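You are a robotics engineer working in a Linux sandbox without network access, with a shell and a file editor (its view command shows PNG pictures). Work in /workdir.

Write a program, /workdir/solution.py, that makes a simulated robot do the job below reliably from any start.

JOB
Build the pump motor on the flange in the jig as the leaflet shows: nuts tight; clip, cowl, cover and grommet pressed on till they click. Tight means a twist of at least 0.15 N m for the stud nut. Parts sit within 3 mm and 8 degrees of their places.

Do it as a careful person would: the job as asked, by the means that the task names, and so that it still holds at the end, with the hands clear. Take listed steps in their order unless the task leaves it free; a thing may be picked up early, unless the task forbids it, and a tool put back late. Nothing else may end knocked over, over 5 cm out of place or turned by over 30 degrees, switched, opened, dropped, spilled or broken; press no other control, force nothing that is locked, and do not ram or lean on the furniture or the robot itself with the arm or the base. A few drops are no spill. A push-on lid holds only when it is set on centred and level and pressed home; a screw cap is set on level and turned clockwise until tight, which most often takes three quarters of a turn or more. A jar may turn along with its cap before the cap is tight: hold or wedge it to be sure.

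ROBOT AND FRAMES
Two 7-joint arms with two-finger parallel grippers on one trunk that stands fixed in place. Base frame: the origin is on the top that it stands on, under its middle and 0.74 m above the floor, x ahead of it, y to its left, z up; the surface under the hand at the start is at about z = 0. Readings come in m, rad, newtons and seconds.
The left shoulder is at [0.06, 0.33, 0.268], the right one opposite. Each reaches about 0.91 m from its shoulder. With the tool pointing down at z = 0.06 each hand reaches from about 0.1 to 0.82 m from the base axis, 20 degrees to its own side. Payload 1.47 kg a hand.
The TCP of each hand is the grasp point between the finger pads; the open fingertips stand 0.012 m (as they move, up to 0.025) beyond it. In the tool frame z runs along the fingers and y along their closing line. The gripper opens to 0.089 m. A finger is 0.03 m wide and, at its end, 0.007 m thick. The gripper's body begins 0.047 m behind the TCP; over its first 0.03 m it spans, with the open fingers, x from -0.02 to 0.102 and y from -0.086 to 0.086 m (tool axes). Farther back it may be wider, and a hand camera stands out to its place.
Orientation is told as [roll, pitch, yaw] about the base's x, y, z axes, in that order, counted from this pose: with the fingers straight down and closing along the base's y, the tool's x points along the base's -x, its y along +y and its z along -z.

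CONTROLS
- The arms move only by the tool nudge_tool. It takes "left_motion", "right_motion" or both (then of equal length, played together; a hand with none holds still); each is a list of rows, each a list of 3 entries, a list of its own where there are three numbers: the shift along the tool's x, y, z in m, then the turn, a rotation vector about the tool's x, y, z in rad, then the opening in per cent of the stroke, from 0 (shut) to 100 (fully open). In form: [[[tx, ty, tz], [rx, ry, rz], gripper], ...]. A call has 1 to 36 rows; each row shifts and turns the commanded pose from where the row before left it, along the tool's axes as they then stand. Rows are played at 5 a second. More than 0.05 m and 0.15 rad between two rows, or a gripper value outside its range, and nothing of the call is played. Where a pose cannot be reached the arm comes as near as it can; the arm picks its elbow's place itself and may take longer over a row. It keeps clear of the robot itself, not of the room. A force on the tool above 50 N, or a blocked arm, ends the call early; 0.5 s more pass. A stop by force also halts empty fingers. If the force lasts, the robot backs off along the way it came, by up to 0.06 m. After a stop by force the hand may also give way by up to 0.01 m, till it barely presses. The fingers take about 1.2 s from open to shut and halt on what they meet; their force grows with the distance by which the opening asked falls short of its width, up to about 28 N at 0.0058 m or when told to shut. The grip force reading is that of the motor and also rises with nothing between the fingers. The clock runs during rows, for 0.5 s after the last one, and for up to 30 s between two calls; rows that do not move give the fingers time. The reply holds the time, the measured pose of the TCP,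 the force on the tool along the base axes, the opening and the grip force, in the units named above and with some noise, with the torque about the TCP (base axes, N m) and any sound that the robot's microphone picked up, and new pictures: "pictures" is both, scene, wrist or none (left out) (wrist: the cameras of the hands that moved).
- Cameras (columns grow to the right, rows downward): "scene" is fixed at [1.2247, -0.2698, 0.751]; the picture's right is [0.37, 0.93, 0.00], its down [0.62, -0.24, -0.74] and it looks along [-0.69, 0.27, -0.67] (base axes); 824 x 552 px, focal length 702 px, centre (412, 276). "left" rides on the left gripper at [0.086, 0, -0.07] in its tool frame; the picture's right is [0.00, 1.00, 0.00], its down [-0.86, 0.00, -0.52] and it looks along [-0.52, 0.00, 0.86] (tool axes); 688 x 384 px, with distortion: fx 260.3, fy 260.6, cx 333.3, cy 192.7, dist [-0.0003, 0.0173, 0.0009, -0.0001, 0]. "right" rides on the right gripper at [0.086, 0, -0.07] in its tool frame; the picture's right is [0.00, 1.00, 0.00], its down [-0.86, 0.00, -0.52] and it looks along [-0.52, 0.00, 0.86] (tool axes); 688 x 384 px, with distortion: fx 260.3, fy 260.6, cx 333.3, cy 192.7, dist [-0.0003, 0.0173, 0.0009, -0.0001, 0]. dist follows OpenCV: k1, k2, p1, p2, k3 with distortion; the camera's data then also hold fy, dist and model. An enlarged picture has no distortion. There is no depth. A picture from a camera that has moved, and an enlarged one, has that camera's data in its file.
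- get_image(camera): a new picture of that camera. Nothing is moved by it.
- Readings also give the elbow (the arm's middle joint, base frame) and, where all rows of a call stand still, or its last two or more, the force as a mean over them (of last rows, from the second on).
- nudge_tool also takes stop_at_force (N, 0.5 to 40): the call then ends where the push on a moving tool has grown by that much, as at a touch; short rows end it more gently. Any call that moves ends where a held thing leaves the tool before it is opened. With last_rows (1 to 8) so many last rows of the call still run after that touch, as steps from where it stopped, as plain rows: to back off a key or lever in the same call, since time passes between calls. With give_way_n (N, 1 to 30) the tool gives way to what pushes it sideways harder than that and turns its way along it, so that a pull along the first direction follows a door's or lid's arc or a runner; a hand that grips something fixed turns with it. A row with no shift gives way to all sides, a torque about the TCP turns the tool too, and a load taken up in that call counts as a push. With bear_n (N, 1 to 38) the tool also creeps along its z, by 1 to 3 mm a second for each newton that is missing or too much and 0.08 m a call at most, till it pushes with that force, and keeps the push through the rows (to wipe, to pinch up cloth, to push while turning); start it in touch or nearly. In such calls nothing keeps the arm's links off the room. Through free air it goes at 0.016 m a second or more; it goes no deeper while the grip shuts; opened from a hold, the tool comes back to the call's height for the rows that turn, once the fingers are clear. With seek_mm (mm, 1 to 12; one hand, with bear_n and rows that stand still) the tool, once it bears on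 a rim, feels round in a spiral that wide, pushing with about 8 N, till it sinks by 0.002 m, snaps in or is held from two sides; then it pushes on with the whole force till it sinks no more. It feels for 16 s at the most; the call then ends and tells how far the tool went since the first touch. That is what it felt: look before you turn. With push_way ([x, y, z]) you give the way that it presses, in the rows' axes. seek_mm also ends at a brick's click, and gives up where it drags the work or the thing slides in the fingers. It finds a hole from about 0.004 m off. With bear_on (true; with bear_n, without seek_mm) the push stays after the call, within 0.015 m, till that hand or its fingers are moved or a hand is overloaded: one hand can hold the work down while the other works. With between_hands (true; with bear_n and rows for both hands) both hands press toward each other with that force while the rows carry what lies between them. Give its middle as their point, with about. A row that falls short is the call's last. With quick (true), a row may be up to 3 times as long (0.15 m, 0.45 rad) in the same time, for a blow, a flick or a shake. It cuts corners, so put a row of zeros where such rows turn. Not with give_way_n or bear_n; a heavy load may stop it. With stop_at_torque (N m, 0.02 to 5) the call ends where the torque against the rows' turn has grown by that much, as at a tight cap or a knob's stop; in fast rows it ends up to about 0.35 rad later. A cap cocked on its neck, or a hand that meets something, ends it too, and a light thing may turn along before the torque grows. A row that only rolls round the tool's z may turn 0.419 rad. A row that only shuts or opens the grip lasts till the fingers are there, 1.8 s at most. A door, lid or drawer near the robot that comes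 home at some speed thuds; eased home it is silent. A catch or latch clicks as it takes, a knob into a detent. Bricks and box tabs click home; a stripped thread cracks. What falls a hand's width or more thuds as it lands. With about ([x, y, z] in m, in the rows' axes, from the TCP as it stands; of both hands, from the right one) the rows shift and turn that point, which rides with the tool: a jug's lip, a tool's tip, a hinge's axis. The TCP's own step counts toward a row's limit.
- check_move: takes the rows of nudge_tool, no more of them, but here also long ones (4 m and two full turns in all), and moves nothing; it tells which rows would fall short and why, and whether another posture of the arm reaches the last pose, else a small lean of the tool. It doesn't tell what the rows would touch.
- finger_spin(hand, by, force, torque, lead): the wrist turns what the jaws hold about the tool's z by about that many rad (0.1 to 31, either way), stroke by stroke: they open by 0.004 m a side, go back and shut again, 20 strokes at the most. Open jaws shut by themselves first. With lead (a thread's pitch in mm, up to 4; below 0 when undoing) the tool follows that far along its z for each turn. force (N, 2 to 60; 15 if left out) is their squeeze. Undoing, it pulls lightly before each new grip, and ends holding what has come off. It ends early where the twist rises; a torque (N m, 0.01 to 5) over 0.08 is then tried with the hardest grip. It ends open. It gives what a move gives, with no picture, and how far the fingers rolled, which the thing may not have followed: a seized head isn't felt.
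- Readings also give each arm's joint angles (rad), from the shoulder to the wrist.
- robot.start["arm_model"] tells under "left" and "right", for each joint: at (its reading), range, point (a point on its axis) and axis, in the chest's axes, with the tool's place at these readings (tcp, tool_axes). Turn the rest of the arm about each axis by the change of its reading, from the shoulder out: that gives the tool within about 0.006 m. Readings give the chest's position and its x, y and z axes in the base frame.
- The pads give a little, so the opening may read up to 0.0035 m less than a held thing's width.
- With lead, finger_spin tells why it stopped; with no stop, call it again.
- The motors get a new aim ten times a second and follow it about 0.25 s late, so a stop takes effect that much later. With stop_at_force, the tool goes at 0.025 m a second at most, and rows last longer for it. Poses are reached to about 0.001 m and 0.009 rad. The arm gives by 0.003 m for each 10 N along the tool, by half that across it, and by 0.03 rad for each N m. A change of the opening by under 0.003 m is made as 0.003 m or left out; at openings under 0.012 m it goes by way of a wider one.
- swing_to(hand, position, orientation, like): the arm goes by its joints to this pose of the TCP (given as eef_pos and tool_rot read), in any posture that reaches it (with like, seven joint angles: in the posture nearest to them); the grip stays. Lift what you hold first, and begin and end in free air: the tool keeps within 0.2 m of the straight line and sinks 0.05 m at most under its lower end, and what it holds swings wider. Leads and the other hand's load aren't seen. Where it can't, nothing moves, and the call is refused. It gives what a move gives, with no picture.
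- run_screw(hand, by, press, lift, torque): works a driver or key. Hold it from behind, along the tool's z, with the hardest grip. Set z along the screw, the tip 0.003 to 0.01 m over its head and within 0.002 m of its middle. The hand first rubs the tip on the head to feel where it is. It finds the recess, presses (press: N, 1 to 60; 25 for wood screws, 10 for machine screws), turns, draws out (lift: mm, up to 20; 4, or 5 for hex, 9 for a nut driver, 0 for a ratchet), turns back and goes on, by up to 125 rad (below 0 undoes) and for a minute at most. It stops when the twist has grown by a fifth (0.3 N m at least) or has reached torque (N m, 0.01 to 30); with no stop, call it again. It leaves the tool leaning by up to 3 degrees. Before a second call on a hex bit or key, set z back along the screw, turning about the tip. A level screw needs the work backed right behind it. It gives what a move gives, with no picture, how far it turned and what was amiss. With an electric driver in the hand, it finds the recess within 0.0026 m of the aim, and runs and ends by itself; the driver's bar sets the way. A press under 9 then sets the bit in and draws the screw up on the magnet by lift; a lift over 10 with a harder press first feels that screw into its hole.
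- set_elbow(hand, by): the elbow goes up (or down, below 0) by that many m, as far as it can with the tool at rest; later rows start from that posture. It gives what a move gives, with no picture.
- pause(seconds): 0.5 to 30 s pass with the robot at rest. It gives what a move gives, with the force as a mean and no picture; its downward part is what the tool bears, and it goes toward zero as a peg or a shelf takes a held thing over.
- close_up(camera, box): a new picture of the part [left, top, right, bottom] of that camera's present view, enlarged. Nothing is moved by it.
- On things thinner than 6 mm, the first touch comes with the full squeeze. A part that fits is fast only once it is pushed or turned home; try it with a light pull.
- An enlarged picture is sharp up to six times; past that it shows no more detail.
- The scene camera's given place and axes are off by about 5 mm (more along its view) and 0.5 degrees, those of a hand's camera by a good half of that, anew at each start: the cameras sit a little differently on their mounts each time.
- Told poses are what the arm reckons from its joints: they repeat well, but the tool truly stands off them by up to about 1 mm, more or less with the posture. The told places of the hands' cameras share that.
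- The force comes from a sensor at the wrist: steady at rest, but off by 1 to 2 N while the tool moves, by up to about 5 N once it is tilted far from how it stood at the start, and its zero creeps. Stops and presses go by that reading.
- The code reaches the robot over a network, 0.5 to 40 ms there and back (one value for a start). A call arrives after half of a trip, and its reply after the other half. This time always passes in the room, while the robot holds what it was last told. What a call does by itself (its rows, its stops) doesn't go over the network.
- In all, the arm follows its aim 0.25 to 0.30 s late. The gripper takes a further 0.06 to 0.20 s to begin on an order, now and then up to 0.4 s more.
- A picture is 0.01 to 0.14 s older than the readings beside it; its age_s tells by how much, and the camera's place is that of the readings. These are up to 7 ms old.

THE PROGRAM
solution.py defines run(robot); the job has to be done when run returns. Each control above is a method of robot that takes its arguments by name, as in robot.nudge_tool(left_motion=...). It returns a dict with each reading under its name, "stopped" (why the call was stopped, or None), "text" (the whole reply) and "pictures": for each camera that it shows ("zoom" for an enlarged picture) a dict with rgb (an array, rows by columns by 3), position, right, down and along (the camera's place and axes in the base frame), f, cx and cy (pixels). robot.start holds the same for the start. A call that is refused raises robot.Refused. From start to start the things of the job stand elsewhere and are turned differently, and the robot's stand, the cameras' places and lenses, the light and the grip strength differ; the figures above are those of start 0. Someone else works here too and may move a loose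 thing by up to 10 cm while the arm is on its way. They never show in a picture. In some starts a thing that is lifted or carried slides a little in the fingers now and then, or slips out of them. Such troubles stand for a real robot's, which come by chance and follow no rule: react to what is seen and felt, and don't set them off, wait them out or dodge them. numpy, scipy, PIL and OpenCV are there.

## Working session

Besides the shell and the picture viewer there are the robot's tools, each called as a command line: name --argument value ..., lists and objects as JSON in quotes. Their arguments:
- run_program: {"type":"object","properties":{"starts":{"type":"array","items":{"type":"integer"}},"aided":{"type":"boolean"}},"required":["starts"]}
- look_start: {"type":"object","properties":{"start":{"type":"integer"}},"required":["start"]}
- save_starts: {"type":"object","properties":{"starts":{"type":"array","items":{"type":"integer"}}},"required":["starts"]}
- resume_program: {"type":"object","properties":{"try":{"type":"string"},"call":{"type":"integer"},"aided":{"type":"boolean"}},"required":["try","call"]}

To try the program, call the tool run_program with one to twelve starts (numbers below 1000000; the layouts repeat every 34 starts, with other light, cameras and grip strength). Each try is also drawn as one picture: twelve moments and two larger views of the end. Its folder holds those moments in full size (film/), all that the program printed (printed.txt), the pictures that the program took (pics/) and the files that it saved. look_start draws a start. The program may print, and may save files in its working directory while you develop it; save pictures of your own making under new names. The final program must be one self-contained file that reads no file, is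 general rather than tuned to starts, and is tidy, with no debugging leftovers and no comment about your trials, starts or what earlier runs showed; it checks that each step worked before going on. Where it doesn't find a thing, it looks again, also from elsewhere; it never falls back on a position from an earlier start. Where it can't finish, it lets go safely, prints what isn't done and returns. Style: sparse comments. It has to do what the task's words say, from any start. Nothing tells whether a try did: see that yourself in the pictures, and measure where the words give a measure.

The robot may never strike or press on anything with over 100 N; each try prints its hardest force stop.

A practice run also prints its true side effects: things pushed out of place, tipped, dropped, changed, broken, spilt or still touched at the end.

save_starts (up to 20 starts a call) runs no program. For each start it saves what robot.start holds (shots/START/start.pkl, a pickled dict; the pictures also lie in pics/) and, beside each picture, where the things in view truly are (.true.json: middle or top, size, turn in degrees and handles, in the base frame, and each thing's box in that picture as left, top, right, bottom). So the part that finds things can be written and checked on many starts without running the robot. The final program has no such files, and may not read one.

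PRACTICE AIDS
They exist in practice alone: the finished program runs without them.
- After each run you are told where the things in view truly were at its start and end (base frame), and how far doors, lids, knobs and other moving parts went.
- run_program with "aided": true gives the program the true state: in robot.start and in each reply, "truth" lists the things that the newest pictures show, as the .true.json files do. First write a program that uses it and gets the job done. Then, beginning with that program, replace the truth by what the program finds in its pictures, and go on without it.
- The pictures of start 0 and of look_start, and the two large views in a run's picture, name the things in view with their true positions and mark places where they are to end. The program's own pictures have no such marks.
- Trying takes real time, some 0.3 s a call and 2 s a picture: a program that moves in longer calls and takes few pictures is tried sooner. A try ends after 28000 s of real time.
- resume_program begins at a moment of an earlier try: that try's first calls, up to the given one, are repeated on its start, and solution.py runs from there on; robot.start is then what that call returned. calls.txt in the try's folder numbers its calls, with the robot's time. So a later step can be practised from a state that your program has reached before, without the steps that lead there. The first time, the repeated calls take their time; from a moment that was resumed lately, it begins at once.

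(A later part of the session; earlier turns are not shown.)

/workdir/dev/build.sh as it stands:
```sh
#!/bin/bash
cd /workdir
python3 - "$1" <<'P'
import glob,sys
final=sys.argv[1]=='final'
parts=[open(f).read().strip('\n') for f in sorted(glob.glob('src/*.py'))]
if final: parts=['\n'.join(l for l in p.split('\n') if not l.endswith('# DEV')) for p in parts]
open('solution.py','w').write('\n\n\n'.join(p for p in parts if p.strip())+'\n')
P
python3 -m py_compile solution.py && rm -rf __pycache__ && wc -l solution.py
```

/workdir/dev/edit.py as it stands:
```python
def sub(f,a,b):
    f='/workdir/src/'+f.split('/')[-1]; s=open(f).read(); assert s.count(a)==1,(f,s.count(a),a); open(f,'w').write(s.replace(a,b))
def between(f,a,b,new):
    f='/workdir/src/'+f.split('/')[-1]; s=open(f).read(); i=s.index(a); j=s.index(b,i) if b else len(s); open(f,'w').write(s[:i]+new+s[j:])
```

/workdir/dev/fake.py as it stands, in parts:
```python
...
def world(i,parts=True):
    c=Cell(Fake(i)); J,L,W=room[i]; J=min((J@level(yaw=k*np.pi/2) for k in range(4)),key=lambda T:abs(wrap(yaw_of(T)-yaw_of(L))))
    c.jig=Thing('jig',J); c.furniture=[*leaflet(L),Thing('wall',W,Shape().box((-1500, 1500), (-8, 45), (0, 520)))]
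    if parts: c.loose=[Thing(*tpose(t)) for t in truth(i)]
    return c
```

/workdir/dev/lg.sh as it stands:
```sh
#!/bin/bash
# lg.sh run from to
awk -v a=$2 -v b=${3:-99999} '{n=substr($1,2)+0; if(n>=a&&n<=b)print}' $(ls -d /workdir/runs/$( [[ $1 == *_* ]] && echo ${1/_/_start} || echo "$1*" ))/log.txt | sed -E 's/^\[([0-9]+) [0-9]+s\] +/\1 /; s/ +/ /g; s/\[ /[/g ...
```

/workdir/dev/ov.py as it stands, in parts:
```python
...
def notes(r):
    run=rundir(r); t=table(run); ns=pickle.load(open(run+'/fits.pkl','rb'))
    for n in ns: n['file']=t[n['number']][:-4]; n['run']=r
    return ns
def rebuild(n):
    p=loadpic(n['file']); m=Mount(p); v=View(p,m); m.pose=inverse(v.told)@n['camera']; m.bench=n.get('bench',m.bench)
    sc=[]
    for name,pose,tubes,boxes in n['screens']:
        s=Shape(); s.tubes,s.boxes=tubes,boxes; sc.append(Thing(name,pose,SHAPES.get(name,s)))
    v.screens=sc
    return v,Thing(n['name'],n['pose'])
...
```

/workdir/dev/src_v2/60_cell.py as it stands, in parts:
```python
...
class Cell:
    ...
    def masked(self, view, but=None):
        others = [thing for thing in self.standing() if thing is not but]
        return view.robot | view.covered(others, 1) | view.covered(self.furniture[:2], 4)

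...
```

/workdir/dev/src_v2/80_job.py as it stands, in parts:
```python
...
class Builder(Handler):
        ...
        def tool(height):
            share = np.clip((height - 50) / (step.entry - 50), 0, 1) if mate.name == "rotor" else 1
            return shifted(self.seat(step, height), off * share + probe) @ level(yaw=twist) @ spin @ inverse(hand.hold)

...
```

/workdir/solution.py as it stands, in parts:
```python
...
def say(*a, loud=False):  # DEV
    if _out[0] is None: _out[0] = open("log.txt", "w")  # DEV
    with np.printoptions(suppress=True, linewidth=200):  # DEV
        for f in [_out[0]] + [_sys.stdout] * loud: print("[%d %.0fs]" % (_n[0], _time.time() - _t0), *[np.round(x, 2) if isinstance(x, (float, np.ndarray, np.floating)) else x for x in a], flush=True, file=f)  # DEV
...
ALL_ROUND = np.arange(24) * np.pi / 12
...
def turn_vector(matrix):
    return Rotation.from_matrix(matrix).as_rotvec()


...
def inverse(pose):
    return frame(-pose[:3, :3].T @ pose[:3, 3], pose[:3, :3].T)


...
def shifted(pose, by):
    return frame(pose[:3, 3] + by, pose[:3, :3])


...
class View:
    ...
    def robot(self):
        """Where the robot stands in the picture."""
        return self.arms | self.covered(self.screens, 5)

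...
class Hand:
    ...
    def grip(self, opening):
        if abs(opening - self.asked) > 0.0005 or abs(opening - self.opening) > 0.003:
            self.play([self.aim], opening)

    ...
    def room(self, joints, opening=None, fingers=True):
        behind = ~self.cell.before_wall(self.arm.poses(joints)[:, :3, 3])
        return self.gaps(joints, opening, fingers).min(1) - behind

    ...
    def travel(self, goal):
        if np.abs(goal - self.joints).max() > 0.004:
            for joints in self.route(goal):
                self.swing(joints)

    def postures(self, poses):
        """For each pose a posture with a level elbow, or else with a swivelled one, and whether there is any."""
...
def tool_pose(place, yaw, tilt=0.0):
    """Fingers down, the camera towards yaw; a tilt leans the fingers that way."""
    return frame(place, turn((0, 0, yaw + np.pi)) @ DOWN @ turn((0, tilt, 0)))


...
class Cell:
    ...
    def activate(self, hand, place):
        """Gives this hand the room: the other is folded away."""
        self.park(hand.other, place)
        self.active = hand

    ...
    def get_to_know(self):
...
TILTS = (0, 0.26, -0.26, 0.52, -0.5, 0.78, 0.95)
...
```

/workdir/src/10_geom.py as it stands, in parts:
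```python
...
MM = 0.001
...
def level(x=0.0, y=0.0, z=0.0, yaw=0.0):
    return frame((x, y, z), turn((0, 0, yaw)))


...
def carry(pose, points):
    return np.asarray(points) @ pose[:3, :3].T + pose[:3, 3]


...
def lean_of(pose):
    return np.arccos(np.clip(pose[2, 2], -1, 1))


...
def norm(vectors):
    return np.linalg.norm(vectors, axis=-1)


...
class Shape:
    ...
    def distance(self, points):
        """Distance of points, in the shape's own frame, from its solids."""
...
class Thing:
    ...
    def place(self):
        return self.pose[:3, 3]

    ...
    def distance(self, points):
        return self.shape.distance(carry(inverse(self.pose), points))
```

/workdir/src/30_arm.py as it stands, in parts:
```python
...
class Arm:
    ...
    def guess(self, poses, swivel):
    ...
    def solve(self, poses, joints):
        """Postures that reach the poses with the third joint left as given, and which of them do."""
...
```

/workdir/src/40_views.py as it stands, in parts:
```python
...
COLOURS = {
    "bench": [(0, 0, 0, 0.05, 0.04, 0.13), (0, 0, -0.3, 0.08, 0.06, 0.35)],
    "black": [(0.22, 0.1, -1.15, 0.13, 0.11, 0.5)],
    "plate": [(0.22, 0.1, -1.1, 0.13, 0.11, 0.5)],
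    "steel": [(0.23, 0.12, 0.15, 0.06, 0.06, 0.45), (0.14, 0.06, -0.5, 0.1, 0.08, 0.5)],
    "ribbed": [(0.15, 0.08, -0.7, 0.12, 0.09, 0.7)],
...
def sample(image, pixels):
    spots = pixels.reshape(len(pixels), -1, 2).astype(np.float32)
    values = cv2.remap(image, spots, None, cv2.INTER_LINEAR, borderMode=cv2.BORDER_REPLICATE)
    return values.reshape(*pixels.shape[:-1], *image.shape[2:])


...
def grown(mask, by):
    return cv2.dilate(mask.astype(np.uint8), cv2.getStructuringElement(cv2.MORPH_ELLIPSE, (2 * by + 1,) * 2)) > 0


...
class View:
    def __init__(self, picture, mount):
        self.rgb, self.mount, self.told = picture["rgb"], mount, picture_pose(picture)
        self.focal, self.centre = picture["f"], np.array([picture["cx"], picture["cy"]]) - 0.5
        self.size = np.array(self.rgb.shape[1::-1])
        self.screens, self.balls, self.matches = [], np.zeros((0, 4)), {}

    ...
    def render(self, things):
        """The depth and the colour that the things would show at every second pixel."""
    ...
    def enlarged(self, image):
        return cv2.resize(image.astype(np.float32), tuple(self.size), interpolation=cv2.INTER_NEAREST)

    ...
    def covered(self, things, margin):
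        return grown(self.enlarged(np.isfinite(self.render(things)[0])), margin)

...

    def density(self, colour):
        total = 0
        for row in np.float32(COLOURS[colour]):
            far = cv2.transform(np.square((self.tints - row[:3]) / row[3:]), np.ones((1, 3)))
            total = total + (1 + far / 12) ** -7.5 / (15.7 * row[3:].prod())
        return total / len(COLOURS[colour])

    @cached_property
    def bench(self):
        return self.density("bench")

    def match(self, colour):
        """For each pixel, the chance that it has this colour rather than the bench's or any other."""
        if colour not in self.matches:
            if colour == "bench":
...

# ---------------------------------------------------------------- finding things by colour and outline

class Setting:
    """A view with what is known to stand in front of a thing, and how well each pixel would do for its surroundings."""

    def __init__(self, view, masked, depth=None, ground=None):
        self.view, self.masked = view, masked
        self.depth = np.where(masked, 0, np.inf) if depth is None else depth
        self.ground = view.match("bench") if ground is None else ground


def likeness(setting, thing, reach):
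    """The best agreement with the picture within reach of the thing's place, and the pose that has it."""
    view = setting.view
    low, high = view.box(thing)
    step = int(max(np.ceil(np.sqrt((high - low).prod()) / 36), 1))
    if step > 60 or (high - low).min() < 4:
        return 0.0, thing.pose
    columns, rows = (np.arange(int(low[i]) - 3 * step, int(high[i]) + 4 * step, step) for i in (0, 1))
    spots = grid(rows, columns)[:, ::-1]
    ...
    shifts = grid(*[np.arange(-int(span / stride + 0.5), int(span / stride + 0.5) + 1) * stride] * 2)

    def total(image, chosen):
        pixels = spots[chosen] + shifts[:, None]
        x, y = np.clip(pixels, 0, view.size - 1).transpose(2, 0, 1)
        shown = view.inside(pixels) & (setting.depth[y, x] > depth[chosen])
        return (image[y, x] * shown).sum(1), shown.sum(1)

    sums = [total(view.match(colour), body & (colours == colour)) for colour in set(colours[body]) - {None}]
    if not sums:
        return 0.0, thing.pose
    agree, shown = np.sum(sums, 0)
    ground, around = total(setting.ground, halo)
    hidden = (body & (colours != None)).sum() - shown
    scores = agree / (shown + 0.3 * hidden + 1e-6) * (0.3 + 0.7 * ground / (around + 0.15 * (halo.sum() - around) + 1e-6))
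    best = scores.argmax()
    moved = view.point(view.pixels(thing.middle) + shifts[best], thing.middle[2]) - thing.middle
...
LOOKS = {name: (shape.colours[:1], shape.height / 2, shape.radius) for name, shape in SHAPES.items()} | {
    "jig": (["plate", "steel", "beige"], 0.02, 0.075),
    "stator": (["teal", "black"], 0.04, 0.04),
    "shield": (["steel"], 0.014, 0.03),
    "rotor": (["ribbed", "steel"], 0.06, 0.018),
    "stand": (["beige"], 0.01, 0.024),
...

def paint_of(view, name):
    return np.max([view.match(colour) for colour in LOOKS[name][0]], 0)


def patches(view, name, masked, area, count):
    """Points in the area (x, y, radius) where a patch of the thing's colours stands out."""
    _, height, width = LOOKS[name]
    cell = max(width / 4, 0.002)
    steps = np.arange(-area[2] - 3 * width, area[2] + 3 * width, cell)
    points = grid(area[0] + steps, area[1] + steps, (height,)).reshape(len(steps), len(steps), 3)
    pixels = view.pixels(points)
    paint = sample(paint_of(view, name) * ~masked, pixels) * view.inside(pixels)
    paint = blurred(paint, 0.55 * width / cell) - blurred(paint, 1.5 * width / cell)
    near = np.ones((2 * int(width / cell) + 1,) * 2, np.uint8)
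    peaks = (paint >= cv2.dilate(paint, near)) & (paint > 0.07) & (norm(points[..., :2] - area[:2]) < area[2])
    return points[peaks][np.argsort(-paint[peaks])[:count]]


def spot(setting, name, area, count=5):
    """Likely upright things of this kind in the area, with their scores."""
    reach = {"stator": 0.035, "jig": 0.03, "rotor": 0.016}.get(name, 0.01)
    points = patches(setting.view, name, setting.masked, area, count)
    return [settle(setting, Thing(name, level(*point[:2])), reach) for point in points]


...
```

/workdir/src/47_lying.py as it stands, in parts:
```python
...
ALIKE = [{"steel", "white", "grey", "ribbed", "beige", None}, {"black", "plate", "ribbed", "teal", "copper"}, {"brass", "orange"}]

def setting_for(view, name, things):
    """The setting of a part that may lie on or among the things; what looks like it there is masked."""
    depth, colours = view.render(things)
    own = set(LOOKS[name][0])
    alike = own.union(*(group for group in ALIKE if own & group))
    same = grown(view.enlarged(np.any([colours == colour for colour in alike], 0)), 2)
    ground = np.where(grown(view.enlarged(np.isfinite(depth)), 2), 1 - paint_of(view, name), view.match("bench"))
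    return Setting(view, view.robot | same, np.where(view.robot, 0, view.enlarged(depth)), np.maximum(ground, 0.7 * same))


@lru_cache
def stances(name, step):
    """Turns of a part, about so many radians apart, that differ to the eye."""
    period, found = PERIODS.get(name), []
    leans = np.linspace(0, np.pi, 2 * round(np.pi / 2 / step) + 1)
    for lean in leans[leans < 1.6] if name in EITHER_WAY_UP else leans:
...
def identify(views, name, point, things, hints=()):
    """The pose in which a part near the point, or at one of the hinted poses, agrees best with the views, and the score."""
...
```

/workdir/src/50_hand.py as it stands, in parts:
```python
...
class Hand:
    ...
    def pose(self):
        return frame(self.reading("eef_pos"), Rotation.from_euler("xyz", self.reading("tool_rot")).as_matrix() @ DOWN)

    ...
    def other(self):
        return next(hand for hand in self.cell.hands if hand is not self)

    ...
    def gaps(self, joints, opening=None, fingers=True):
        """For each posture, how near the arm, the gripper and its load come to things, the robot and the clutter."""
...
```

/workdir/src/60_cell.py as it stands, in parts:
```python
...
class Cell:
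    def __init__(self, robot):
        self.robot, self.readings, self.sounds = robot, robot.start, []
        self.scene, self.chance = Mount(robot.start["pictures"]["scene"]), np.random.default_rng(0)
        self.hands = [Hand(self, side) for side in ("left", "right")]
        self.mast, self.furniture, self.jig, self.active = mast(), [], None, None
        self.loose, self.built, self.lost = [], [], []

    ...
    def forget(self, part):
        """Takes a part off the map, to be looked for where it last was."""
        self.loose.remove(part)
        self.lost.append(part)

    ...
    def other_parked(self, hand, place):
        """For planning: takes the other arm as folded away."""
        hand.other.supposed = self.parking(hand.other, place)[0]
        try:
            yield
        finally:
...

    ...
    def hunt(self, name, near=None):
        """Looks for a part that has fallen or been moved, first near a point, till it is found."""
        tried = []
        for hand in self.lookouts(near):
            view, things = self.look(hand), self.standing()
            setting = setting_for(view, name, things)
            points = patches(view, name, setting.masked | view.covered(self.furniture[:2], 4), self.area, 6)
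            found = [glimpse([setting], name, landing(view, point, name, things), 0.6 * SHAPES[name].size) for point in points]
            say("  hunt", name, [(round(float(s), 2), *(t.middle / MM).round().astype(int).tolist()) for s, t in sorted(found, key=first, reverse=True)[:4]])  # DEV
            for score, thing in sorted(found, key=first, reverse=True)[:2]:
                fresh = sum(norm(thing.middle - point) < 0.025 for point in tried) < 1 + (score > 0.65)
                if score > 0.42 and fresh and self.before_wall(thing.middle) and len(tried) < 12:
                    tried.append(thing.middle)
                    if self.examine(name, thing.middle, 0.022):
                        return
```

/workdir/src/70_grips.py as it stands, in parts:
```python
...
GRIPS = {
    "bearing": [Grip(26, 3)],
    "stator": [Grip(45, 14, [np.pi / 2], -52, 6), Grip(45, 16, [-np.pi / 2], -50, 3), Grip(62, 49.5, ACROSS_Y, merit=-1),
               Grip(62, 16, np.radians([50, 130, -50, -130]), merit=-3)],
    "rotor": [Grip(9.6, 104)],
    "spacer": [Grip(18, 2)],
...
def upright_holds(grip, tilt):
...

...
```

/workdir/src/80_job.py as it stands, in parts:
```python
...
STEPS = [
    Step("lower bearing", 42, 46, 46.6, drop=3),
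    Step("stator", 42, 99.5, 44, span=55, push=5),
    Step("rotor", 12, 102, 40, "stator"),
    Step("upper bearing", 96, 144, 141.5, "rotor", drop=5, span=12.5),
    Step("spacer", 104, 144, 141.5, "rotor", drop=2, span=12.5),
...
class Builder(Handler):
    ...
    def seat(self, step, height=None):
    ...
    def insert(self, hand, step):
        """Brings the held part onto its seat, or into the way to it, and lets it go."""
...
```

View /workdir/pics/m.png

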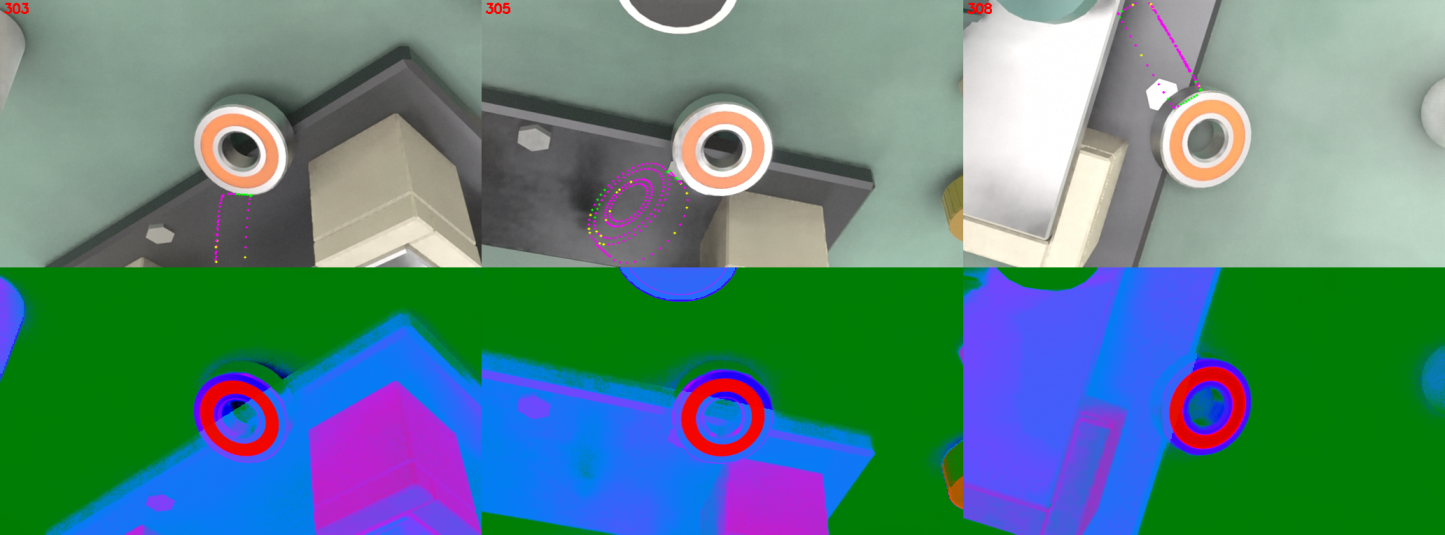

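```bash
cd /workdir && cat dev/lib.py | head -30; python3 - <<'P'
import sys; sys.path.insert(0,'dev')
from edit import sub, between
between('40_views.py','    def density(self, colour):','# ---------------------------------------------------------------- finding things by colour','''    def density(self, colour):
        if colour not in self.densities:
            rows = np.float32(COLOURS[colour])
            fars = [cv2.transform(np.square((self.tints - row[:3]) / row[3:]), np.ones((1, 3))) for row in rows]
            self.densities[colour] = sum((1 + far / 12) ** -7.5 / (15.7 * row[3:].prod()) for far, row in zip(fars, rows)) / len(rows)
        return self.densities[colour]

    def match(self, colour, known=0):
        """For each pixel, the chance that it has this colour rather than the bench's, that of a known thing or any other."""
        density = self.density(colour)
        return density / (density + (2 if colour == "bench" else 0.5 * self.density("bench") + known + 0.12))


''')
sub('40_views.py','self.screens, self.balls, self.matches = [], np.zeros((0, 4)), {}','self.screens, self.balls, self.densities = [], np.zeros((0, 4)), {}')
between('40_views.py','    def __init__(self, view, masked, depth=None, ground=None):','def likeness','''    def __init__(self, view, masked, depth=None, known=0):
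        self.view, self.masked, self.ground = view, masked, view.match("bench")
        self.depth = np.where(masked, 0, np.inf) if depth is None else depth
        self.match = lru_cache(lambda colour: view.match(colour, known))

    def paint(self, name):
        return np.max([self.match(colour) for colour in LOOKS[name][0]], 0)


''')
sub('40_views.py','sums = [total(view.match(colour), body','sums = [total(setting.match(colour), body')
between('40_views.py','def paint_of(view, name):','    _, height, width = LOOKS[name]','''def patches(setting, name, area, count):
    """Points in the area (x, y, radius) where a patch of the thing's colours stands out."""
    view = setting.view
''')
sub('40_views.py','paint = sample(paint_of(view, name) * ~masked, pixels)','paint = sample(setting.paint(name) * ~setting.masked, pixels)')
sub('40_views.py','points = patches(setting.view, name, setting.masked, area, count)','points = patches(setting, name, area, count)')
between('47_lying.py','def setting_for(view, name, things):','@lru_cache','''def setting_for(view, name, things):
    """The setting of a part that may lie on or among the things; what looks like it there is masked."""
    depth, colours = view.render(things)
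    own = set(LOOKS[name][0])
    alike = own.union(*(group for group in ALIKE if own & group))
    areas = {colour: grown(view.enlarged(colours == colour), 2) for colour in set(colours.ravel()) - {""}}
    none = np.zeros_like(view.robot)
    same = np.any([none, *(area for colour, area in areas.items() if colour in alike)], 0)
    known = np.max([none, *(area * view.density(colour or "steel") for colour, area in areas.items())], 0)
    setting = Setting(view, view.robot | same, np.where(view.robot, 0, view.enlarged(depth)), known)
    setting.ground = np.maximum(np.where(np.any([none, *areas.values()], 0), 1 - setting.paint(name), setting.ground), 0.7 * same)
    return setting


''')
sub('60_cell.py','''            points = patches(view, name, setting.masked | view.covered(self.furniture[:2], 4), self.area, 6)
''','''            setting.masked |= view.covered(self.furniture[:2], 4)
            points = patches(setting, name, self.area, 6)
''')
P
grep -n "paint_of\|view.match\|\.bench\b" src/*.py | grep -v DEV | cut -c1-160
cat > dev/s7.py <<'E'
import sys; sys.path.insert(0,'/workdir/dev')
from ov import *
from itertools import groupby
out=[]
for r in sys.argv[3:]:
    ns=[n for n in notes(r) if n['tag']=='examine' and (sys.argv[1]=='all' or n['name']==sys.argv[1])]
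    for k,(key,g) in enumerate(groupby(ns,key=lambda n:(n['name'],float(n['support']),tuple(n['point'])))):
        if k>=int(sys.argv[2]): break
        g=list(g); n=g[0]; vs=[rebuild(x)[0] for x in g]
        for v in vs: v.screens=[s for s in v.screens if s.name in('gripper','mast')]
        things=[Thing(a,b) for a,b in n['things']]; t0=time.time()
        sc,t=identify(vs,n['name'],n['point'],things,n['hints'])
        old=Thing(n['name'],n['pose'])
        pen=min(o.distance(carry(t.pose,t.shape.hull)).min() for o in things)
        print(r,g[-1]['number'],n['name'],(n['point']/MM).round().astype(int),'was %.2f now %.2f'%(n['support'],sc),(t.middle/MM).round().astype(int),'lean %.0f'%np.degrees(lean_of(t.pose)),'moved %.0f'%(norm(t.middle-old.middle)/MM),'pen %.0f bot %.0f'%(pen/MM,t.bottom/MM),'%.0fs'%(time.time()-t0),flush=True)
E
dev/build.sh; (python3 dev/s7.py bearing 22 031_1 > /tmp/a.txt 2>&1 &) ; python3 dev/s7.py all 14 031_9 > /tmp/b.txt 2>&1; sleep 45; cat /tmp/a.txt /tmp/b.txt
```

```text
import sys,glob,time; sys.path.insert(0,'/workdir/dev')
from common import *
from mont import mont
for _f in sorted(glob.glob('/workdir/src/[0-8]*.py')): exec(compile(open(_f).read(),_f,'exec'))
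src/40_views.py:53:        self.bench = np.median(logs[green], 0) if green.mean() > 0.03 else np.log([95.0, 121.0, 104.0])
src/40_views.py:145:        logs = np.log(blurred(self.rgb.astype(np.float32), 0.6) + 4) - self.mount.bench.astype(np.float32)
src/40_views.py:173:        self.view, self.masked, self.ground = view, masked, view.match("bench")
src/40_views.py:175:        self.match = lru_cache(lambda colour: view.match(colour, known))
src/40_views.py:270:        paint = (2 * blurred(view.match(colour), 1.5) - 1) * ~view.robot
2385 solution.py
031_1 219 bearing [ 747 -149    4] was 0.44 now 0.44 [ 746 -151    4] lean 0 moved 0 pen 32 bot 0 2s
031_1 242 bearing [400 -50 110] was 0.22 now 0.14 [400 -55  87] lean 111 moved 7 pen -14 bot 73 4s
031_1 252 bearing [358  19  42] was 0.22 now 0.12 [343  16  61] lean 86 moved 49 pen 7 bot 47 3s
031_1 260 bearing [541 -49  39] was 0.04 now 0.06 [545 -51  29] lean 113 moved 24 pen -9 bot 15 2s
031_1 270 bearing [540 -53  37] was 0.12 now 0.10 [544 -50  31] lean 95 moved 6 pen -7 bot 17 2s
031_1 277 bearing [ 518 -162   18] was 0.00 now 0.09 [ 542 -153   27] lean 92 moved 34 pen -4 bot 14 2s
031_1 289 bearing [ 348 -102   42] was 0.10 now 0.04 [ 338 -108   41] lean 94 moved 21 pen -7 bot 28 3s
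031_1 298 bearing [349   8  42] was 0.20 now 0.12 [345  -7  31] lean 69 moved 21 pen -12 bot 18 2s
031_1 308 bearing [481 -77   6] was 0.09 now 0.71 [481 -78   9] lean 28 moved 28 pen 2 bot -0 3s
031_1 318 bearing [ 517 -144   11] was 0.06 now 0.05 [ 535 -160   29] lean 66 moved 33 pen -4 bot 16 2s
031_1 325 bearing [203   4  15] was 0.02 now 0.03 [208 -14  31] lean 43 moved 39 pen 11 bot 19 2s
031_1 335 bearing [470 -77   8] was 0.07 now 0.58 [481 -77  10] lean 28 moved 30 pen 3 bot 1 3s
031_1 344 bearing [454  21  20] was 0.32 now 0.25 [453  19  12] lean 91 moved 8 pen -3 bot -1 2s
031_1 374 bearing [338 137  12] was 0.14 now 0.06 [322 130  11] lean 44 moved 13 pen -5 bot -1 2s
031_1 381 bearing [353  21  14] was 0.24 now 0.03 [353  17   3] lean 9 moved 16 pen -3 bot -3 2s
031_1 388 bearing [319 104  16] was 0.10 now 0.06 [327 125   7] lean 6 moved 14 pen -5 bot 2 2s
031_1 396 bearing [210 -99  23] was 0.10 now 0.05 [198 -82  22] lean 67 moved 16 pen -5 bot 9 2s
031_1 405 bearing [214 -80  20] was 0.13 now 0.05 [202 -71  29] lean 86 moved 19 pen -4 bot 16 2s
031_1 411 bearing [329 108  12] was 0.11 now 0.05 [326 126   9] lean 1 moved 14 pen -5 bot 4 2s
031_1 421 bearing [351  16  44] was 0.03 now 0.02 [338  12   6] lean 13 moved 4 pen -7 bot -0 3s
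031_1 427 bearing [ 100 -127    7] was 0.00 now 0.00 [  83 -138  -10] lean 88 moved 18 pen -1 bot -23 1s
031_1 436 bearing [363  18  41] was 0.10 now 0.13 [352 -10  44] lean 50 moved 53 pen -8 bot 32 3s
031_9 85 bearing [472 -14  21] was 0.18 now 0.11 [483 -19  12] lean 69 moved 22 pen -3 bot -2 2s
031_9 91 bearing [572   9  30] was 0.24 now 0.02 [563   1   9] lean 22 moved 24 pen -11 bot 0 2s
031_9 97 bearing [501  49  47] was 0.28 now 0.10 [509  38  69] lean 111 moved 32 pen 9 bot 55 3s
031_9 103 bearing [501  49  47] was 0.23 now 0.11 [505  44  65] lean 89 moved 18 pen 6 bot 51 3s
031_9 110 bearing [387 165   5] was 0.24 now 0.01 [381 171   4] lean 5 moved 13 pen -3 bot -1 2s
031_9 253 bearing [371 -57  16] was 0.09 now 0.04 [370 -60  12] lean 67 moved 2 pen -8 bot -1 2s
031_9 264 bearing [451  44  43] was 0.05 now 0.12 [437  41  51] lean 80 moved 26 pen 1 bot 38 4s
031_9 274 bearing [497  58  97] was 0.21 now 0.13 [495  58  96] lean 72 moved 9 pen -6 bot 82 3s
031_9 283 bearing [430 108  41] was 0.22 now 0.01 [432  90   4] lean 4 moved 51 pen -1 bot -1 2s
031_9 294 bearing [440   1  40] was 0.20 now 0.22 [450 -17  52] lean 94 moved 19 pen -0 bot 39 3s
031_9 300 bearing [377 135   9] was 0.22 now 0.04 [364 155  28] lean 91 moved 25 pen -4 bot 15 2s
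031_9 308 bearing [810 115  13] was 0.21 now 0.00 [812 103  -2] lean 88 moved 63 pen -1 bot -15 2s
031_9 315 bearing [345 166   9] was 0.04 now 0.00 [343 145  -6] lean 96 moved 25 pen -3 bot -19 2s
031_9 323 bearing [801 111   5] was 0.00 now 0.02 [806 108  10] lean 15 moved 16 pen -0 bot 3 2s
```

```bash
cd /workdir && W=200 dev/lg.sh 031_9 60 135 | grep -v " [lr] t " | cut -c1-180; python3 dev/s7.py all 30 031_14 031_5 031_7 031_2 031_6 | cut -c1-150
```

```text
60 confirm shield 0.01 [1007.01 -427.29 0.03] moved [-4.13 -3.57 0.03] -1.7
60 try nut 0.57
61 confirm nut 0.45 [449.89 164.99 -0.01] moved [0.52 1.36 -0.01] -0.0
61 try shield 0.5
62 confirm shield 0.08 [658.87 141.35 -0.] moved [-1.49 1.65 -0.] 1.0
64 try stator 0.71
65 confirm stator 0.57 [197.59 229.48 0.06] moved [-0.86 0.81 0.06] 0.1
65 try shield 0.58
66 confirm shield 0.02 [421.42 -426.65 0.] moved [0.71 -1.04 0.] 0.6
66 try shield 0.47
67 confirm shield 0.01 [122.05 -421.94 0.] moved [-3.04 -2.23 0.] -0.4
69 try shield 0.95
70 confirm shield 0.67 [659.15 162.85 -0.04] moved [-0.23 -0.53 -0.04] -1.3
70 survey []
70 STATE 0 call 70 t 45.1
70 take bearing left tilt 0.0 26 12.62 0.15
73 confirm bearing 0.72 [591.23 -20.18 0.16] moved [-0.68 0.53 -0.04] -0.0
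75 confirm bearing 0.0 [588.89 -16.65 0.13] moved [-2.34 3.53 -0.02] 0.0
75 TROUBLE the bearing is not where it was
77 hunt bearing [(0.75, 472, -14, 21), (0.73, 572, 9, 30), (0.73, 584, -75, 6), (0.39, 264, -404, 2)]
85 examine bearing [472.36 -14.28 21.11] score 0.18 [493.49 -20.11 30.71] lean 111.09 bottom 17.15
91 examine bearing [571.62 8.79 30.07] score 0.24 [564.35 13.59 28.86] lean 72.75 bottom 15.26
91 TROUBLE no hand can get at the bearing
97 examine bearing [500.56 49.16 47.5] score 0.28 [489.05 54.22 49.45] lean 90.99 bottom 36.38
97 TROUBLE no hand can get at the bearing
103 examine bearing [500.56 49.16 47.5] score 0.23 [500.17 57.97 53.57] lean 67.89 bottom 40.02
104 hunt bearing [(0.71, 387, 165, 5), (0.69, 687, -122, 13), (0.61, 586, -78, 3), (0.36, 358, -442, -4)]
110 examine bearing [387.04 165.16 4.51] score 0.24 [383.7 160.95 12.19] lean 69.44 bottom -1.39
110 take bearing left tilt 0.0 26 13.81 0.15
113 confirm bearing 0.72 [361.51 94.4 0.19] moved [0.25 0.58 0.1] -0.0
115 confirm bearing 0.65 [361.51 94.67 0.15] moved [0. 0.27 -0.03] 0.0
119 held bearing 0.97 0 [0.23 -0.02 -0.04] [-0. -0. 0.]
122 held bearing 0.93 0 [0.39 0.24 0.19] [0.05 -0.03 -0.]
122 slide 0.65 swing 0.23
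123 insert bearing camera -45.09 merit 5.45
126 jig 0.81 [-0.15 0.56 0.05] -0.09
127 held bearing 0.91 0 [0.09 -0.16 -0.33] [-0.17 0.09 0.]
127 slide 0.52 swing 0.08
129 lowered 0 [0.38 -0.12 45.38] release 44
031_14 172 rotor [-211 -643    8] was 0.00 now 0.00 [-109 -605  -66] lean 23 moved 0 pen 460 bot -129 2s
031_14 181 rotor [ -87 -372  -23] was 0.00 now 0.00 [ -54 -318  -43] lean 24 moved 0 pen 166 bot -106 2s
031_14 192 rotor [82 33 18] was 0.43 now 0.43 [83 23 66] lean 0 moved 0 pen 45 bot 0 2s
031_14 206 rotor [ 135 -568  -16] was 0.00 now 0.00 [ 167 -547  -32] lean 50 moved 0 pen 158 bot -78 2s
031_14 212 rotor [ 123 -467   34] was 0.02 now 0.02 [  70 -469   20] lean 86 moved 3 pen 223 bot 2 2s
031_14 221 rotor [ 328 -140   18] was 0.00 now 0.00 [ 337 -147    1] lean 90 moved 4 pen -3 bot -15 3s
031_14 230 rotor [1013 -116   26] was 0.06 now 0.06 [ 976 -102   98] lean 97 moved 0 pen 167 bot 81 1s
031_14 242 rotor [77 18 18] was 0.29 now 0.29 [83 23 67] lean 1 moved 0 pen 47 bot 1 2s
031_14 317 bearing [405 321   3] was 0.46 now 0.45 [404 319   4] lean 1 moved 0 pen 212 bot -0 2s
031_14 342 bearing [401 322   5] was 0.45 now 0.45 [402 320   4] lean 0 moved 0 pen 213 bot 0 2s
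031_14 660 seal [ 388 -106  131] was 0.42 now 0.45 [ 387 -106  143] lean 174 moved 0 pen 5 bot 138 3s
031_5 143 stator [223 117  30] was 0.51 now 0.51 [225 114  30] lean 0 moved 0 pen 73 bot -0 27s
031_5 221 rotor [414  80  18] was 0.48 now 0.47 [410  56  66] lean 0 moved 0 pen 30 bot -0 3s
031_5 550 seal [500 -51 130] was 0.55 now 0.54 [500 -49 144] lean 3 moved 0 pen 4 bot 140 3s
031_7 118 stator [266  54  32] was 0.54 now 0.54 [258  38  30] lean 0 moved 0 pen 20 bot -0 28s
031_7 278 shield [727 153  10] was 0.56 now 0.56 [712 166  10] lean 0 moved 0 pen 47 bot -0 19s
031_7 505 seal [500  51 130] was 0.64 now 0.67 [499  50 145] lean 177 moved 0 pen 5 bot 140 3s
031_2 271 shield [ 558 -363   11] was 0.43 now 0.43 [ 557 -367    9] lean 1 moved 0 pen 13 bot -1 21s
031_6 496 seal [499  51 131] was 0.47 now 0.50 [499  50 142] lean 174 moved 0 pen 5 bot 137 3s
```

```bash
cd /workdir && W=330 dev/lg.sh 031_12 555 571 | cut -c1-330; W=330 dev/lg.sh 031_12 584 640 | grep -v "  *r t\|examine\|confirm" | grep "stopped\|refused\|reach\|take\|shift\|short" | cut -c1-420; sed -n '565,568p' runs/031_start12/calls.txt | cut -c1-400; cat dev/fake.py dev/t8.py
```

```text
555 examine clip [37.11 -241.48 6.89] score 0.74 [28.53 -233.88 5.21] lean 0.17 bottom -0.82
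555 take clip left tilt 14.9 18 12.84 0.09
556 r t 1069.3 p [359.5 -132.4 277.7] err [0.31 -0.19 0.28] a [0. 0.1 0.1] F [0.4 0.5 0.6] w 88.9/0N T [-0.07 0. 0.01]
557 r t 1072.6 p [467. -330.5 528.2] err [0.31 -0.38 0.79] a [-0. -0.2 -0.] F [0.3 0.3 1.2] w 88.9/0N T [-0.07 0.03 -0.01]
558 r t 1074.2 p [538.4 -330.5 346.9] err [0.21 -0.36 -0.13] a [0.3 0. -0.] F [0. -0.1 1.4] w 88.9/0N T [-0.01 -0.02 -0.01]
559 l t 1076.3 p [241.5 453.6 370.4] err [-0.07 -0.62 0.41] a [0. 0.2 -0.] F [0.3 -0.3 -0.8] w 30.0/0N T [0.07 0.04 0.01]
560 l t 1079.4 p [163.7 59.8 236.5] err [-0.11 -0.5 0.1] a [0.2 -0.3 -0.1] F [0.4 -0.5 -1.1] w 30.0/0N T [0.13 0.02 0.04]
561 refused [1.68 0.34 0. 1.97 -0.32 0.69 -2.01]
562 l t 1080.8 p [120.1 -101.4 186.9] err [-0.17 0.45 -0.12] a [0.1 0. 0.1] F [0.4 -0.2 -0.7] w 30.0/0N T [0.06 0.04 0.02]
563 refused [1.68 0.34 0. 1.97 -0.32 0.69 -2.01]
564 l t 1081.8 p [79.5 -173.5 156.7] err [-0.11 -0.04 -0.47] a [0.5 -0.1 0.] F [-0.4 -0.1 -1.] w 30.0/0N T [0.03 -0.07 0.01]
565 refused [1.68 0.34 0. 1.97 -0.32 0.69 -2.01]
566 l t 1082.6 p [55.7 -204.8 139.7] err [0.36 0.37 0.2] a [0. 0.3 0.2] F [0.2 -0.2 -0.4] w 30.0/0N T [0.02 0.02 0.02]
567 refused [1.68 0.34 0. 1.97 -0.32 0.69 -2.01]
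567 TROUBLE the left arm cannot swing there
567 take clip left tilt 14.9 18 13.99 0.18
568 l t 1084.4 p [55.1 -205.4 189.5] err [-0.16 -0.51 -0.16] a [-0.1 0. 0.] F [0.5 -0.1 -0.8] w 30.0/0N T [0.01 0.07 0.]
569 l t 1085.6 p [29.1 -234.8 213.3] err [0.05 -0.05 0.41] a [-0. 0. 0.2] F [0.2 0. -0.7] w 30.0/0N T [0. 0.02 0.]
570 confirm clip 0.73 [28.79 -234.43 0.04] moved [0.24 -0.56 0.04] -0.0
571 l t 1086.5 p [28.8 -234.7 208.5] err [-0.49 0.61 161.57] a [0.1 0.1 0.1] F [0.1 -0.4 -0.8] w 30.0/0N T [0.03 0.02 0.01] left hand out of reach, approached as far as the arm can: row 1 (row 1: the arm would meet the other arm; short by 0.029 m and 0.0 rad)
571 TROUBLE the left hand met something on its way
584 take clip left tilt 14.9 18 14.02 0.09
590 l t 1111.0 p [29.3 -235. 123.] err [0.13 -0.11 75.95] a [0.1 -0. -0.] F [0.3 -0.4 -0.6] w 30.0/0N T [0.06 0.05 -0.01] left hand out of reach, approached as far as the arm can: row 1 (row 1: the arm would meet the other arm; short by 0.038 m and 0.0 rad)
600 shift clip left tilt 44.69 18 3
605 l t 1134.6 p [34.2 -230.1 102.3] err [-0.57 -0.07 56.08] a [-0.1 0.1 -0.1] F [0.1 0.3 -0.7] w 24.6/0N T [-0.03 0.07 0.04] left hand out of reach, approached as far as the arm can: row 1 (row 1: the arm would meet the robot's body; short by 0.018 m and 0.0 rad)
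617 shift clip left tilt 37.5 18 6.0
621 l t 1160.4 p [34.1 -230.9 104.8] err [-0.58 -1.21 57.65] a [0.2 -0.1 -0.1] F [-0.1 -0.3 -0.7] w 24.2/0N T [0.01 0.04 -0.01] left hand out of reach, approached as far as the arm can: row 1 (row 1: the arm would meet the robot's body; short by 0.02 m and 0.0 rad)
630 shift clip left tilt 15.0 18 6.0
633 refused [1.71 0.26 0. 1.8 -0.29 1. -1.81]
635 refused [1.71 0.26 0. 1.8 -0.29 1. -1.81]
637 refused [1.71 0.26 0. 1.8 -0.29 1. -1.81]
639 refused [1.71 0.26 0. 1.8 -0.29 1. -1.81]
565 1085.6 s swing_to
566 1085.6 s close_up
567 1086.5 s nudge_tool
568 1086.5 s close_up
import lib; from lib import *
from t3 import tpose
import os
lib._out[0]=open(os.devnull,'w')
room=pickle.load(open('/workdir/dev/room.pkl','rb'))
class Fake:
    class Refused(Exception): pass
    def __init__(s,i): s.start=start(i); s.r=dict(s.start,text='',stopped=None); s.arms={k:Arm(s.start,k) for k in ('left','right')}; s.n=0
    def put(s,h,q):
        T=s.arms[h].poses(q)[0]; s.r=dict(s.r); s.r[h+'_joint angles']=list(q); s.r[h+'_eef_pos']=T[:3,3]; s.r[h+'_tool_rot']=Rotation.from_matrix(T[:3,:3]@DOWN).as_euler('xyz'); return s.r
    def swing_to(s,hand,position,orientation,like): s.n+=1; return s.put(hand,np.array(like))
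    def nudge_tool(s,left_motion=None,right_motion=None,**k):
        h='left' if left_motion else 'right'; q=np.array(s.r[h+'_joint angles']); T=s.arms[h].poses(q)[0]
        for t,r,g in left_motion or right_motion:
            T=stepped(T,np.r_[t,r]); q=s.arms[h].solve(T[None],q)[0][0]; s.r[h+'_opening']=g/100*STROKE
        return s.put(h,q)
def world(i,parts=True):
    c=Cell(Fake(i)); J,L,W=room[i]; J=min((J@level(yaw=k*np.pi/2) for k in range(4)),key=lambda T:abs(wrap(yaw_of(T)-yaw_of(L))))
    c.jig=Thing('jig',J); c.furniture=[*leaflet(L),Thing('wall',W,Shape().box((-1500, 1500), (-8, 45), (0, 520)))]
    if parts: c.loose=[Thing(*tpose(t)) for t in truth(i)]
    return c
from fake import *
i,name=int(sys.argv[1]),sys.argv[2]
c=world(i); b=Builder(c)
for h in c.hands: h.calibrated=True
for st in STEPS:
    if st.name==name: break
    p=next(p for p in c.loose if p.name==st.name); c.forget(p); p.pose=b.seat(st); c.built.append(p)
p=next(p for p in c.loose if p.name==name); print(p.place,np.degrees(yaw_of(p.pose)),'jig',c.jig.place,[(t.name,round(float(t.distance(p.middle[None])[0]),3)) for t in c.everything() if t is not p and t.distance(p.middle[None])[0]<.13], c.hands[1].arm.shoulder)
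for h in c.hands:
  with c.other_parked(h,p.place):
    for tilt in TILTS:
        for g in GRIPS[name]:
            poses=np.array([p.pose@x for x in upright_holds(g,tilt)]); low,good=h.postures(poses); w=g.width*MM+.012
            cl=clearance(poses,w,[t for t in c.everything() if t is not p],.04)
            if good.any(): print(h.side,tilt,g.width,'ik',good.sum(),'room',(h.gaps(low[good],w,False).min(1)*1e3).max().round(),'clear',(cl[good]*1e3).max().round(1),'opts',len(pick_options(c,h,p,g,upright_holds(g,tilt))))
```

```bash
cd /workdir && cat > /tmp/e1.py <<'E'
import sys; sys.path.insert(0,'/workdir/dev')
from fake import *
rows=[]
for i in range(20):
    c=world(i)
    for t in c.loose:
        d=[norm((t.place-h.arm.shoulder)[:2]) for h in c.hands]
        rows.append((min(d),norm(t.place[:2]),norm((t.place-c.jig.place)[:2]),i,t.name,(t.place[:2]*1000).round()))
print('near column');[print('%.3f %.3f'%r[:2],r[3:]) for r in sorted(rows,key=lambda r:r[0])[:14]]
print('near mast');[print('%.3f %.3f'%r[:2],r[3:]) for r in sorted(rows,key=lambda r:r[1])[:8]]
print('far from jig',sorted(round(r[2],2) for r in rows)[-12:])
c=world(12); print(c.hands[1].arm.limits.round(2).tolist(), c.hands[1].arm.points.round(3).tolist(),c.hands[1].arm.tool[:3,3])
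print([ (i,world(i).hands[1].arm.shoulder.round(3).tolist()) for i in (0,1,5,12)])
E
python3 /tmp/e1.py
```

```text
near column
0.101 0.236 (12, 'clip', array([  29., -234.]))
0.113 0.345 (8, 'cover', array([ 169., -301.]))
0.123 0.212 (3, 'cowl', array([  41., -208.]))
0.124 0.369 (17, 'nut', array([ 183., -320.]))
0.139 0.358 (13, 'cowl', array([ 196., -300.]))
0.143 0.344 (11, 'bearing', array([ 195., -283.]))
0.144 0.224 (0, 'seal', array([110., 195.]))
0.164 0.285 (15, 'bearing', array([ 181., -220.]))
0.167 0.187 (14, 'nut', array([  88., -165.]))
0.169 0.198 (8, 'bearing', array([ 106., -167.]))
0.169 0.303 (9, 'stator', array([197., 230.]))
0.174 0.205 (19, 'stator', array([119., 167.]))
0.174 0.164 (6, 'rotor', array([ 50., 156.]))
0.179 0.432 (17, 'seal', array([ 236., -362.]))
near mast
0.308 0.086 (14, 'rotor', array([83., 23.]))
0.275 0.092 (10, 'clip', array([74., 55.]))
0.258 0.106 (16, 'clip', array([ 77., -73.]))
0.313 0.118 (7, 'seal', array([116., -22.]))
0.319 0.128 (6, 'bearing', array([127.,  18.]))
0.308 0.137 (15, 'bearing', array([133.,  31.]))
0.325 0.145 (14, 'seal', array([144.,  16.]))
0.268 0.154 (8, 'stator', array([136.,  73.]))
far from jig [np.float64(0.41), np.float64(0.41), np.float64(0.41), np.float64(0.41), np.float64(0.41), np.float64(0.41), np.float64(0.44), np.float64(0.44), np.float64(0.45), np.float64(0.45), np.float64(0.46), np.float64(0.46)]
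[[-3.05, 3.05], [-2.02, 2.06], [-3.05, 3.05], [-0.05, 3.16], [-3.05, 3.05], [-1.66, 3.11], [-3.05, 3.05]] [[0.06, -0.33, 0.268], [0.06, -0.33, 0.268], [-0.028, -0.436, 0.527], [0.012, -0.411, 0.551], [0.297, -0.206, 0.57], [0.297, -0.206, 0.57], [0.357, -0.16, 0.473]] [ 0.3572 -0.1602  0.3235]
[(0, [0.06, -0.33, 0.268]), (1, [0.06, -0.33, 0.268]), (5, [0.06, -0.33, 0.268]), (12, [0.06, -0.33, 0.268])]
```

```bash
cd /workdir && cat > /tmp/e2.py <<'E'
import sys; sys.path.insert(0,'/workdir/dev')
from fake import *
c=world(12); b=Builder(c); name='clip'
for h in c.hands: h.calibrated=True
for st in STEPS:
    if st.name==name: break
    p=next(p for p in c.loose if p.name==st.name); c.forget(p); p.pose=b.seat(st); c.built.append(p)
p=next(p for p in c.loose if p.name==name); p.pose=level(*p.place)
g=GRIPS[name][0]; w=g.width*MM+.012
np.set_printoptions(suppress=True,linewidth=200,precision=2)
for h in c.hands:
  with c.other_parked(h,p.place):
    print(h.side,'other',h.other.supposed)
    for tilt in (0,.26,-.26,.52,-.5,.78,.95):
        poses=np.array([p.pose@x for x in upright_holds(g,tilt)])
        res=[]
        for sw in np.arange(-1.6,1.61,.4):
            q,good=h.arm.solve(poses,h.arm.guess(poses,sw))
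            if good.any():
                G=h.gaps(q[good],w,False); G2=h.gaps(q[good],w,True)
                for k,i in enumerate(np.nonzero(good)[0]):
                    res.append((min(G2[k,3],G2[k,4],G[k,1],G[k,2],G2[k,0]),sw,i*15,(G2[k,:5]*1e3).round(),q[i]))
        res.sort(key=lambda r:-r[0])
        for r in res[:1]+[r for r in res if abs(r[1])<.01][:1]: print('  tilt',tilt,'min %.0f sw %.1f side %d'%(r[0]*1e3,r[1],r[2]),r[3],r[4])
E
python3 /tmp/e2.py
```

```text
Traceback (most recent call last):
  File "/tmp/e2.py", line 7, in <module>
    p=next(p for p in c.loose if p.name==st.name); c.forget(p); p.pose=b.seat(st); c.built.append(p)
StopIteration
```

```bash
cd /workdir && sed -i "s/    p=next(p for p in c.loose if p.name==st.name); c.forget/    if st.label.startswith('tight'): continue\n    p=next(p for p in c.loose if p.name==st.name); c.forget/" /tmp/e2.py dev/t8.py && python3 /tmp/e2.py
```

```text
left other [-1.5   0.    1.5   1.7   0.    1.44  1.57]
  tilt 0 min -11 sw 1.6 side 150 [  2.   5.  65. -11. 363.] [-0.51 -1.51  1.6   1.74  1.52  1.53 -2.76]
  tilt 0 min -11 sw -0.0 side 150 [  2.  50.  65. -11. 412.] [ 1.63  0.59 -0.    1.84 -0.    0.71 -2.04]
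  tilt 0.26 min -1 sw 1.6 side 345 [  0.   2.  65.  -1. 357.] [-0.37 -1.58  1.6   1.78  1.41  1.35  0.75]
  tilt 0.26 min -1 sw -0.0 side 345 [  0.  26.  65.  -1. 409.] [ 1.69  0.58 -0.    1.87 -0.41  0.7   1.75]
  tilt -0.26 min 0 sw 1.2 side 120 [  0.  50.  65.   5. 342.] [ 0.65  1.03  1.2   1.94 -1.44  1.03 -1.66]
  tilt -0.26 min 0 sw -0.0 side 135 [  0.  29.  65.   7. 400.] [ 1.66  0.52 -0.    2.   -0.43  0.49 -1.9 ]
  tilt 0.52 min 0 sw 1.6 side 345 [  0.   6.  65.   6. 356.] [-0.26 -1.69  1.6   1.8   1.3   1.22  0.89]
  tilt 0.52 min 0 sw -0.0 side 225 [  0.  50.  65.   7. 384.] [ 1.59  0.5  -0.    2.08  1.13  0.39 -1.79]
  tilt -0.5 min 0 sw 1.2 side 75 [  0.  50.  65.   8. 305.] [ 0.41  1.12  1.2   2.11 -1.75  0.65 -2.32]
  tilt -0.5 min 0 sw -0.0 side 60 [  0.  19.  65.   6. 375.] [ 1.66  0.49 -0.    2.11  1.21  0.22  1.56]
  tilt 0.78 min 0 sw 0.8 side 330 [  0.  16.  65.  10. 363.] [ 1.18  0.78  0.8   1.95 -1.58  1.23  2.37]
  tilt 0.78 min 0 sw -0.0 side 240 [  0.   2.  65.   9. 350.] [ 1.58  0.48 -0.    2.14  2.04  0.4  -2.45]
  tilt 0.95 min 0 sw -1.6 side 0 [  0.  49.  65.  10. 416.] [ 2.82  1.86 -1.6   1.48  0.92  1.39  1.44]
  tilt 0.95 min 0 sw -0.0 side 210 [  0.  50.  65.  11. 387.] [ 1.35  0.6  -0.    2.02  1.47  0.9  -2.49]
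right other [-0.15 -0.86  0.    2.31 -0.    1.69 -1.57]
  tilt 0.78 min 0 sw 1.6 side 300 [  0.   1.  65. 226.  17.] [ 0.34  0.2   1.6   2.84 -0.28  1.12 -2.98]
  tilt 0.95 min 0 sw 1.2 side 240 [  0.  17.  65. 201.  11.] [-0.04  0.49  1.2   2.78 -0.22  1.16 -2.64]
```

```bash
cd /workdir && cat > dev/exp_col.py <<'E'
def run(robot):
    cell=Cell(robot); cell.get_to_know()
    p=next(t for t in cell.loose if t.name=="clip"); g=GRIPS["clip"][0]; out=[]
    def ask(hand,poses):
        aims=[hand.aim,*poses]; steps=[inverse(a)@b for a,b in zip(aims,aims[1:])]
        rows=[[s[:3,3].tolist(),turn_vector(s[:3,:3]).tolist(),35] for s in steps]
        try: return robot.check_move(**{hand.side+"_motion":rows})["text"]
        except robot.Refused as e: return "REFUSED "+str(e)
    for hand in cell.hands:
        cell.activate(hand,p.place); hand.grip(.03)
        hover=[tool_pose(p.place+(0.13,0.07 if hand.side=="left" else 0.1,.25),a) for a in ALL_ROUND]
        q,good=hand.postures(hover); q=q[good]; hand.travel(q[np.argmax(np.minimum(hand.room(q),.02)*100-np.abs(q[:,6]))])
        say("other",hand.other.joints,"me",hand.joints,loud=True)
        for tilt in TILTS:
            for side,hold in list(zip(g.sides,upright_holds(g,tilt)))[::2]:
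                pose=p.pose@hold
                back=[shifted(pose,(0.09*k/12,0.04*k/12,0.12*k/12)) for k in range(12,-1,-1)]
                t=ask(hand,back)
                out.append(dict(side=hand.side,tilt=tilt,yaw=side,poses=back,text=t,joints=hand.joints,other=hand.other.joints,other_open=hand.other.opening))
                if len(out)%30==1: say(hand.side,tilt,np.degrees(side),t[:700],loud=True)
    _pickle.dump(out,open("probe.pkl","wb"))
E
dev/build.sh && cat dev/exp_col.py >> solution.py
```

```text
2385 solution.py
```

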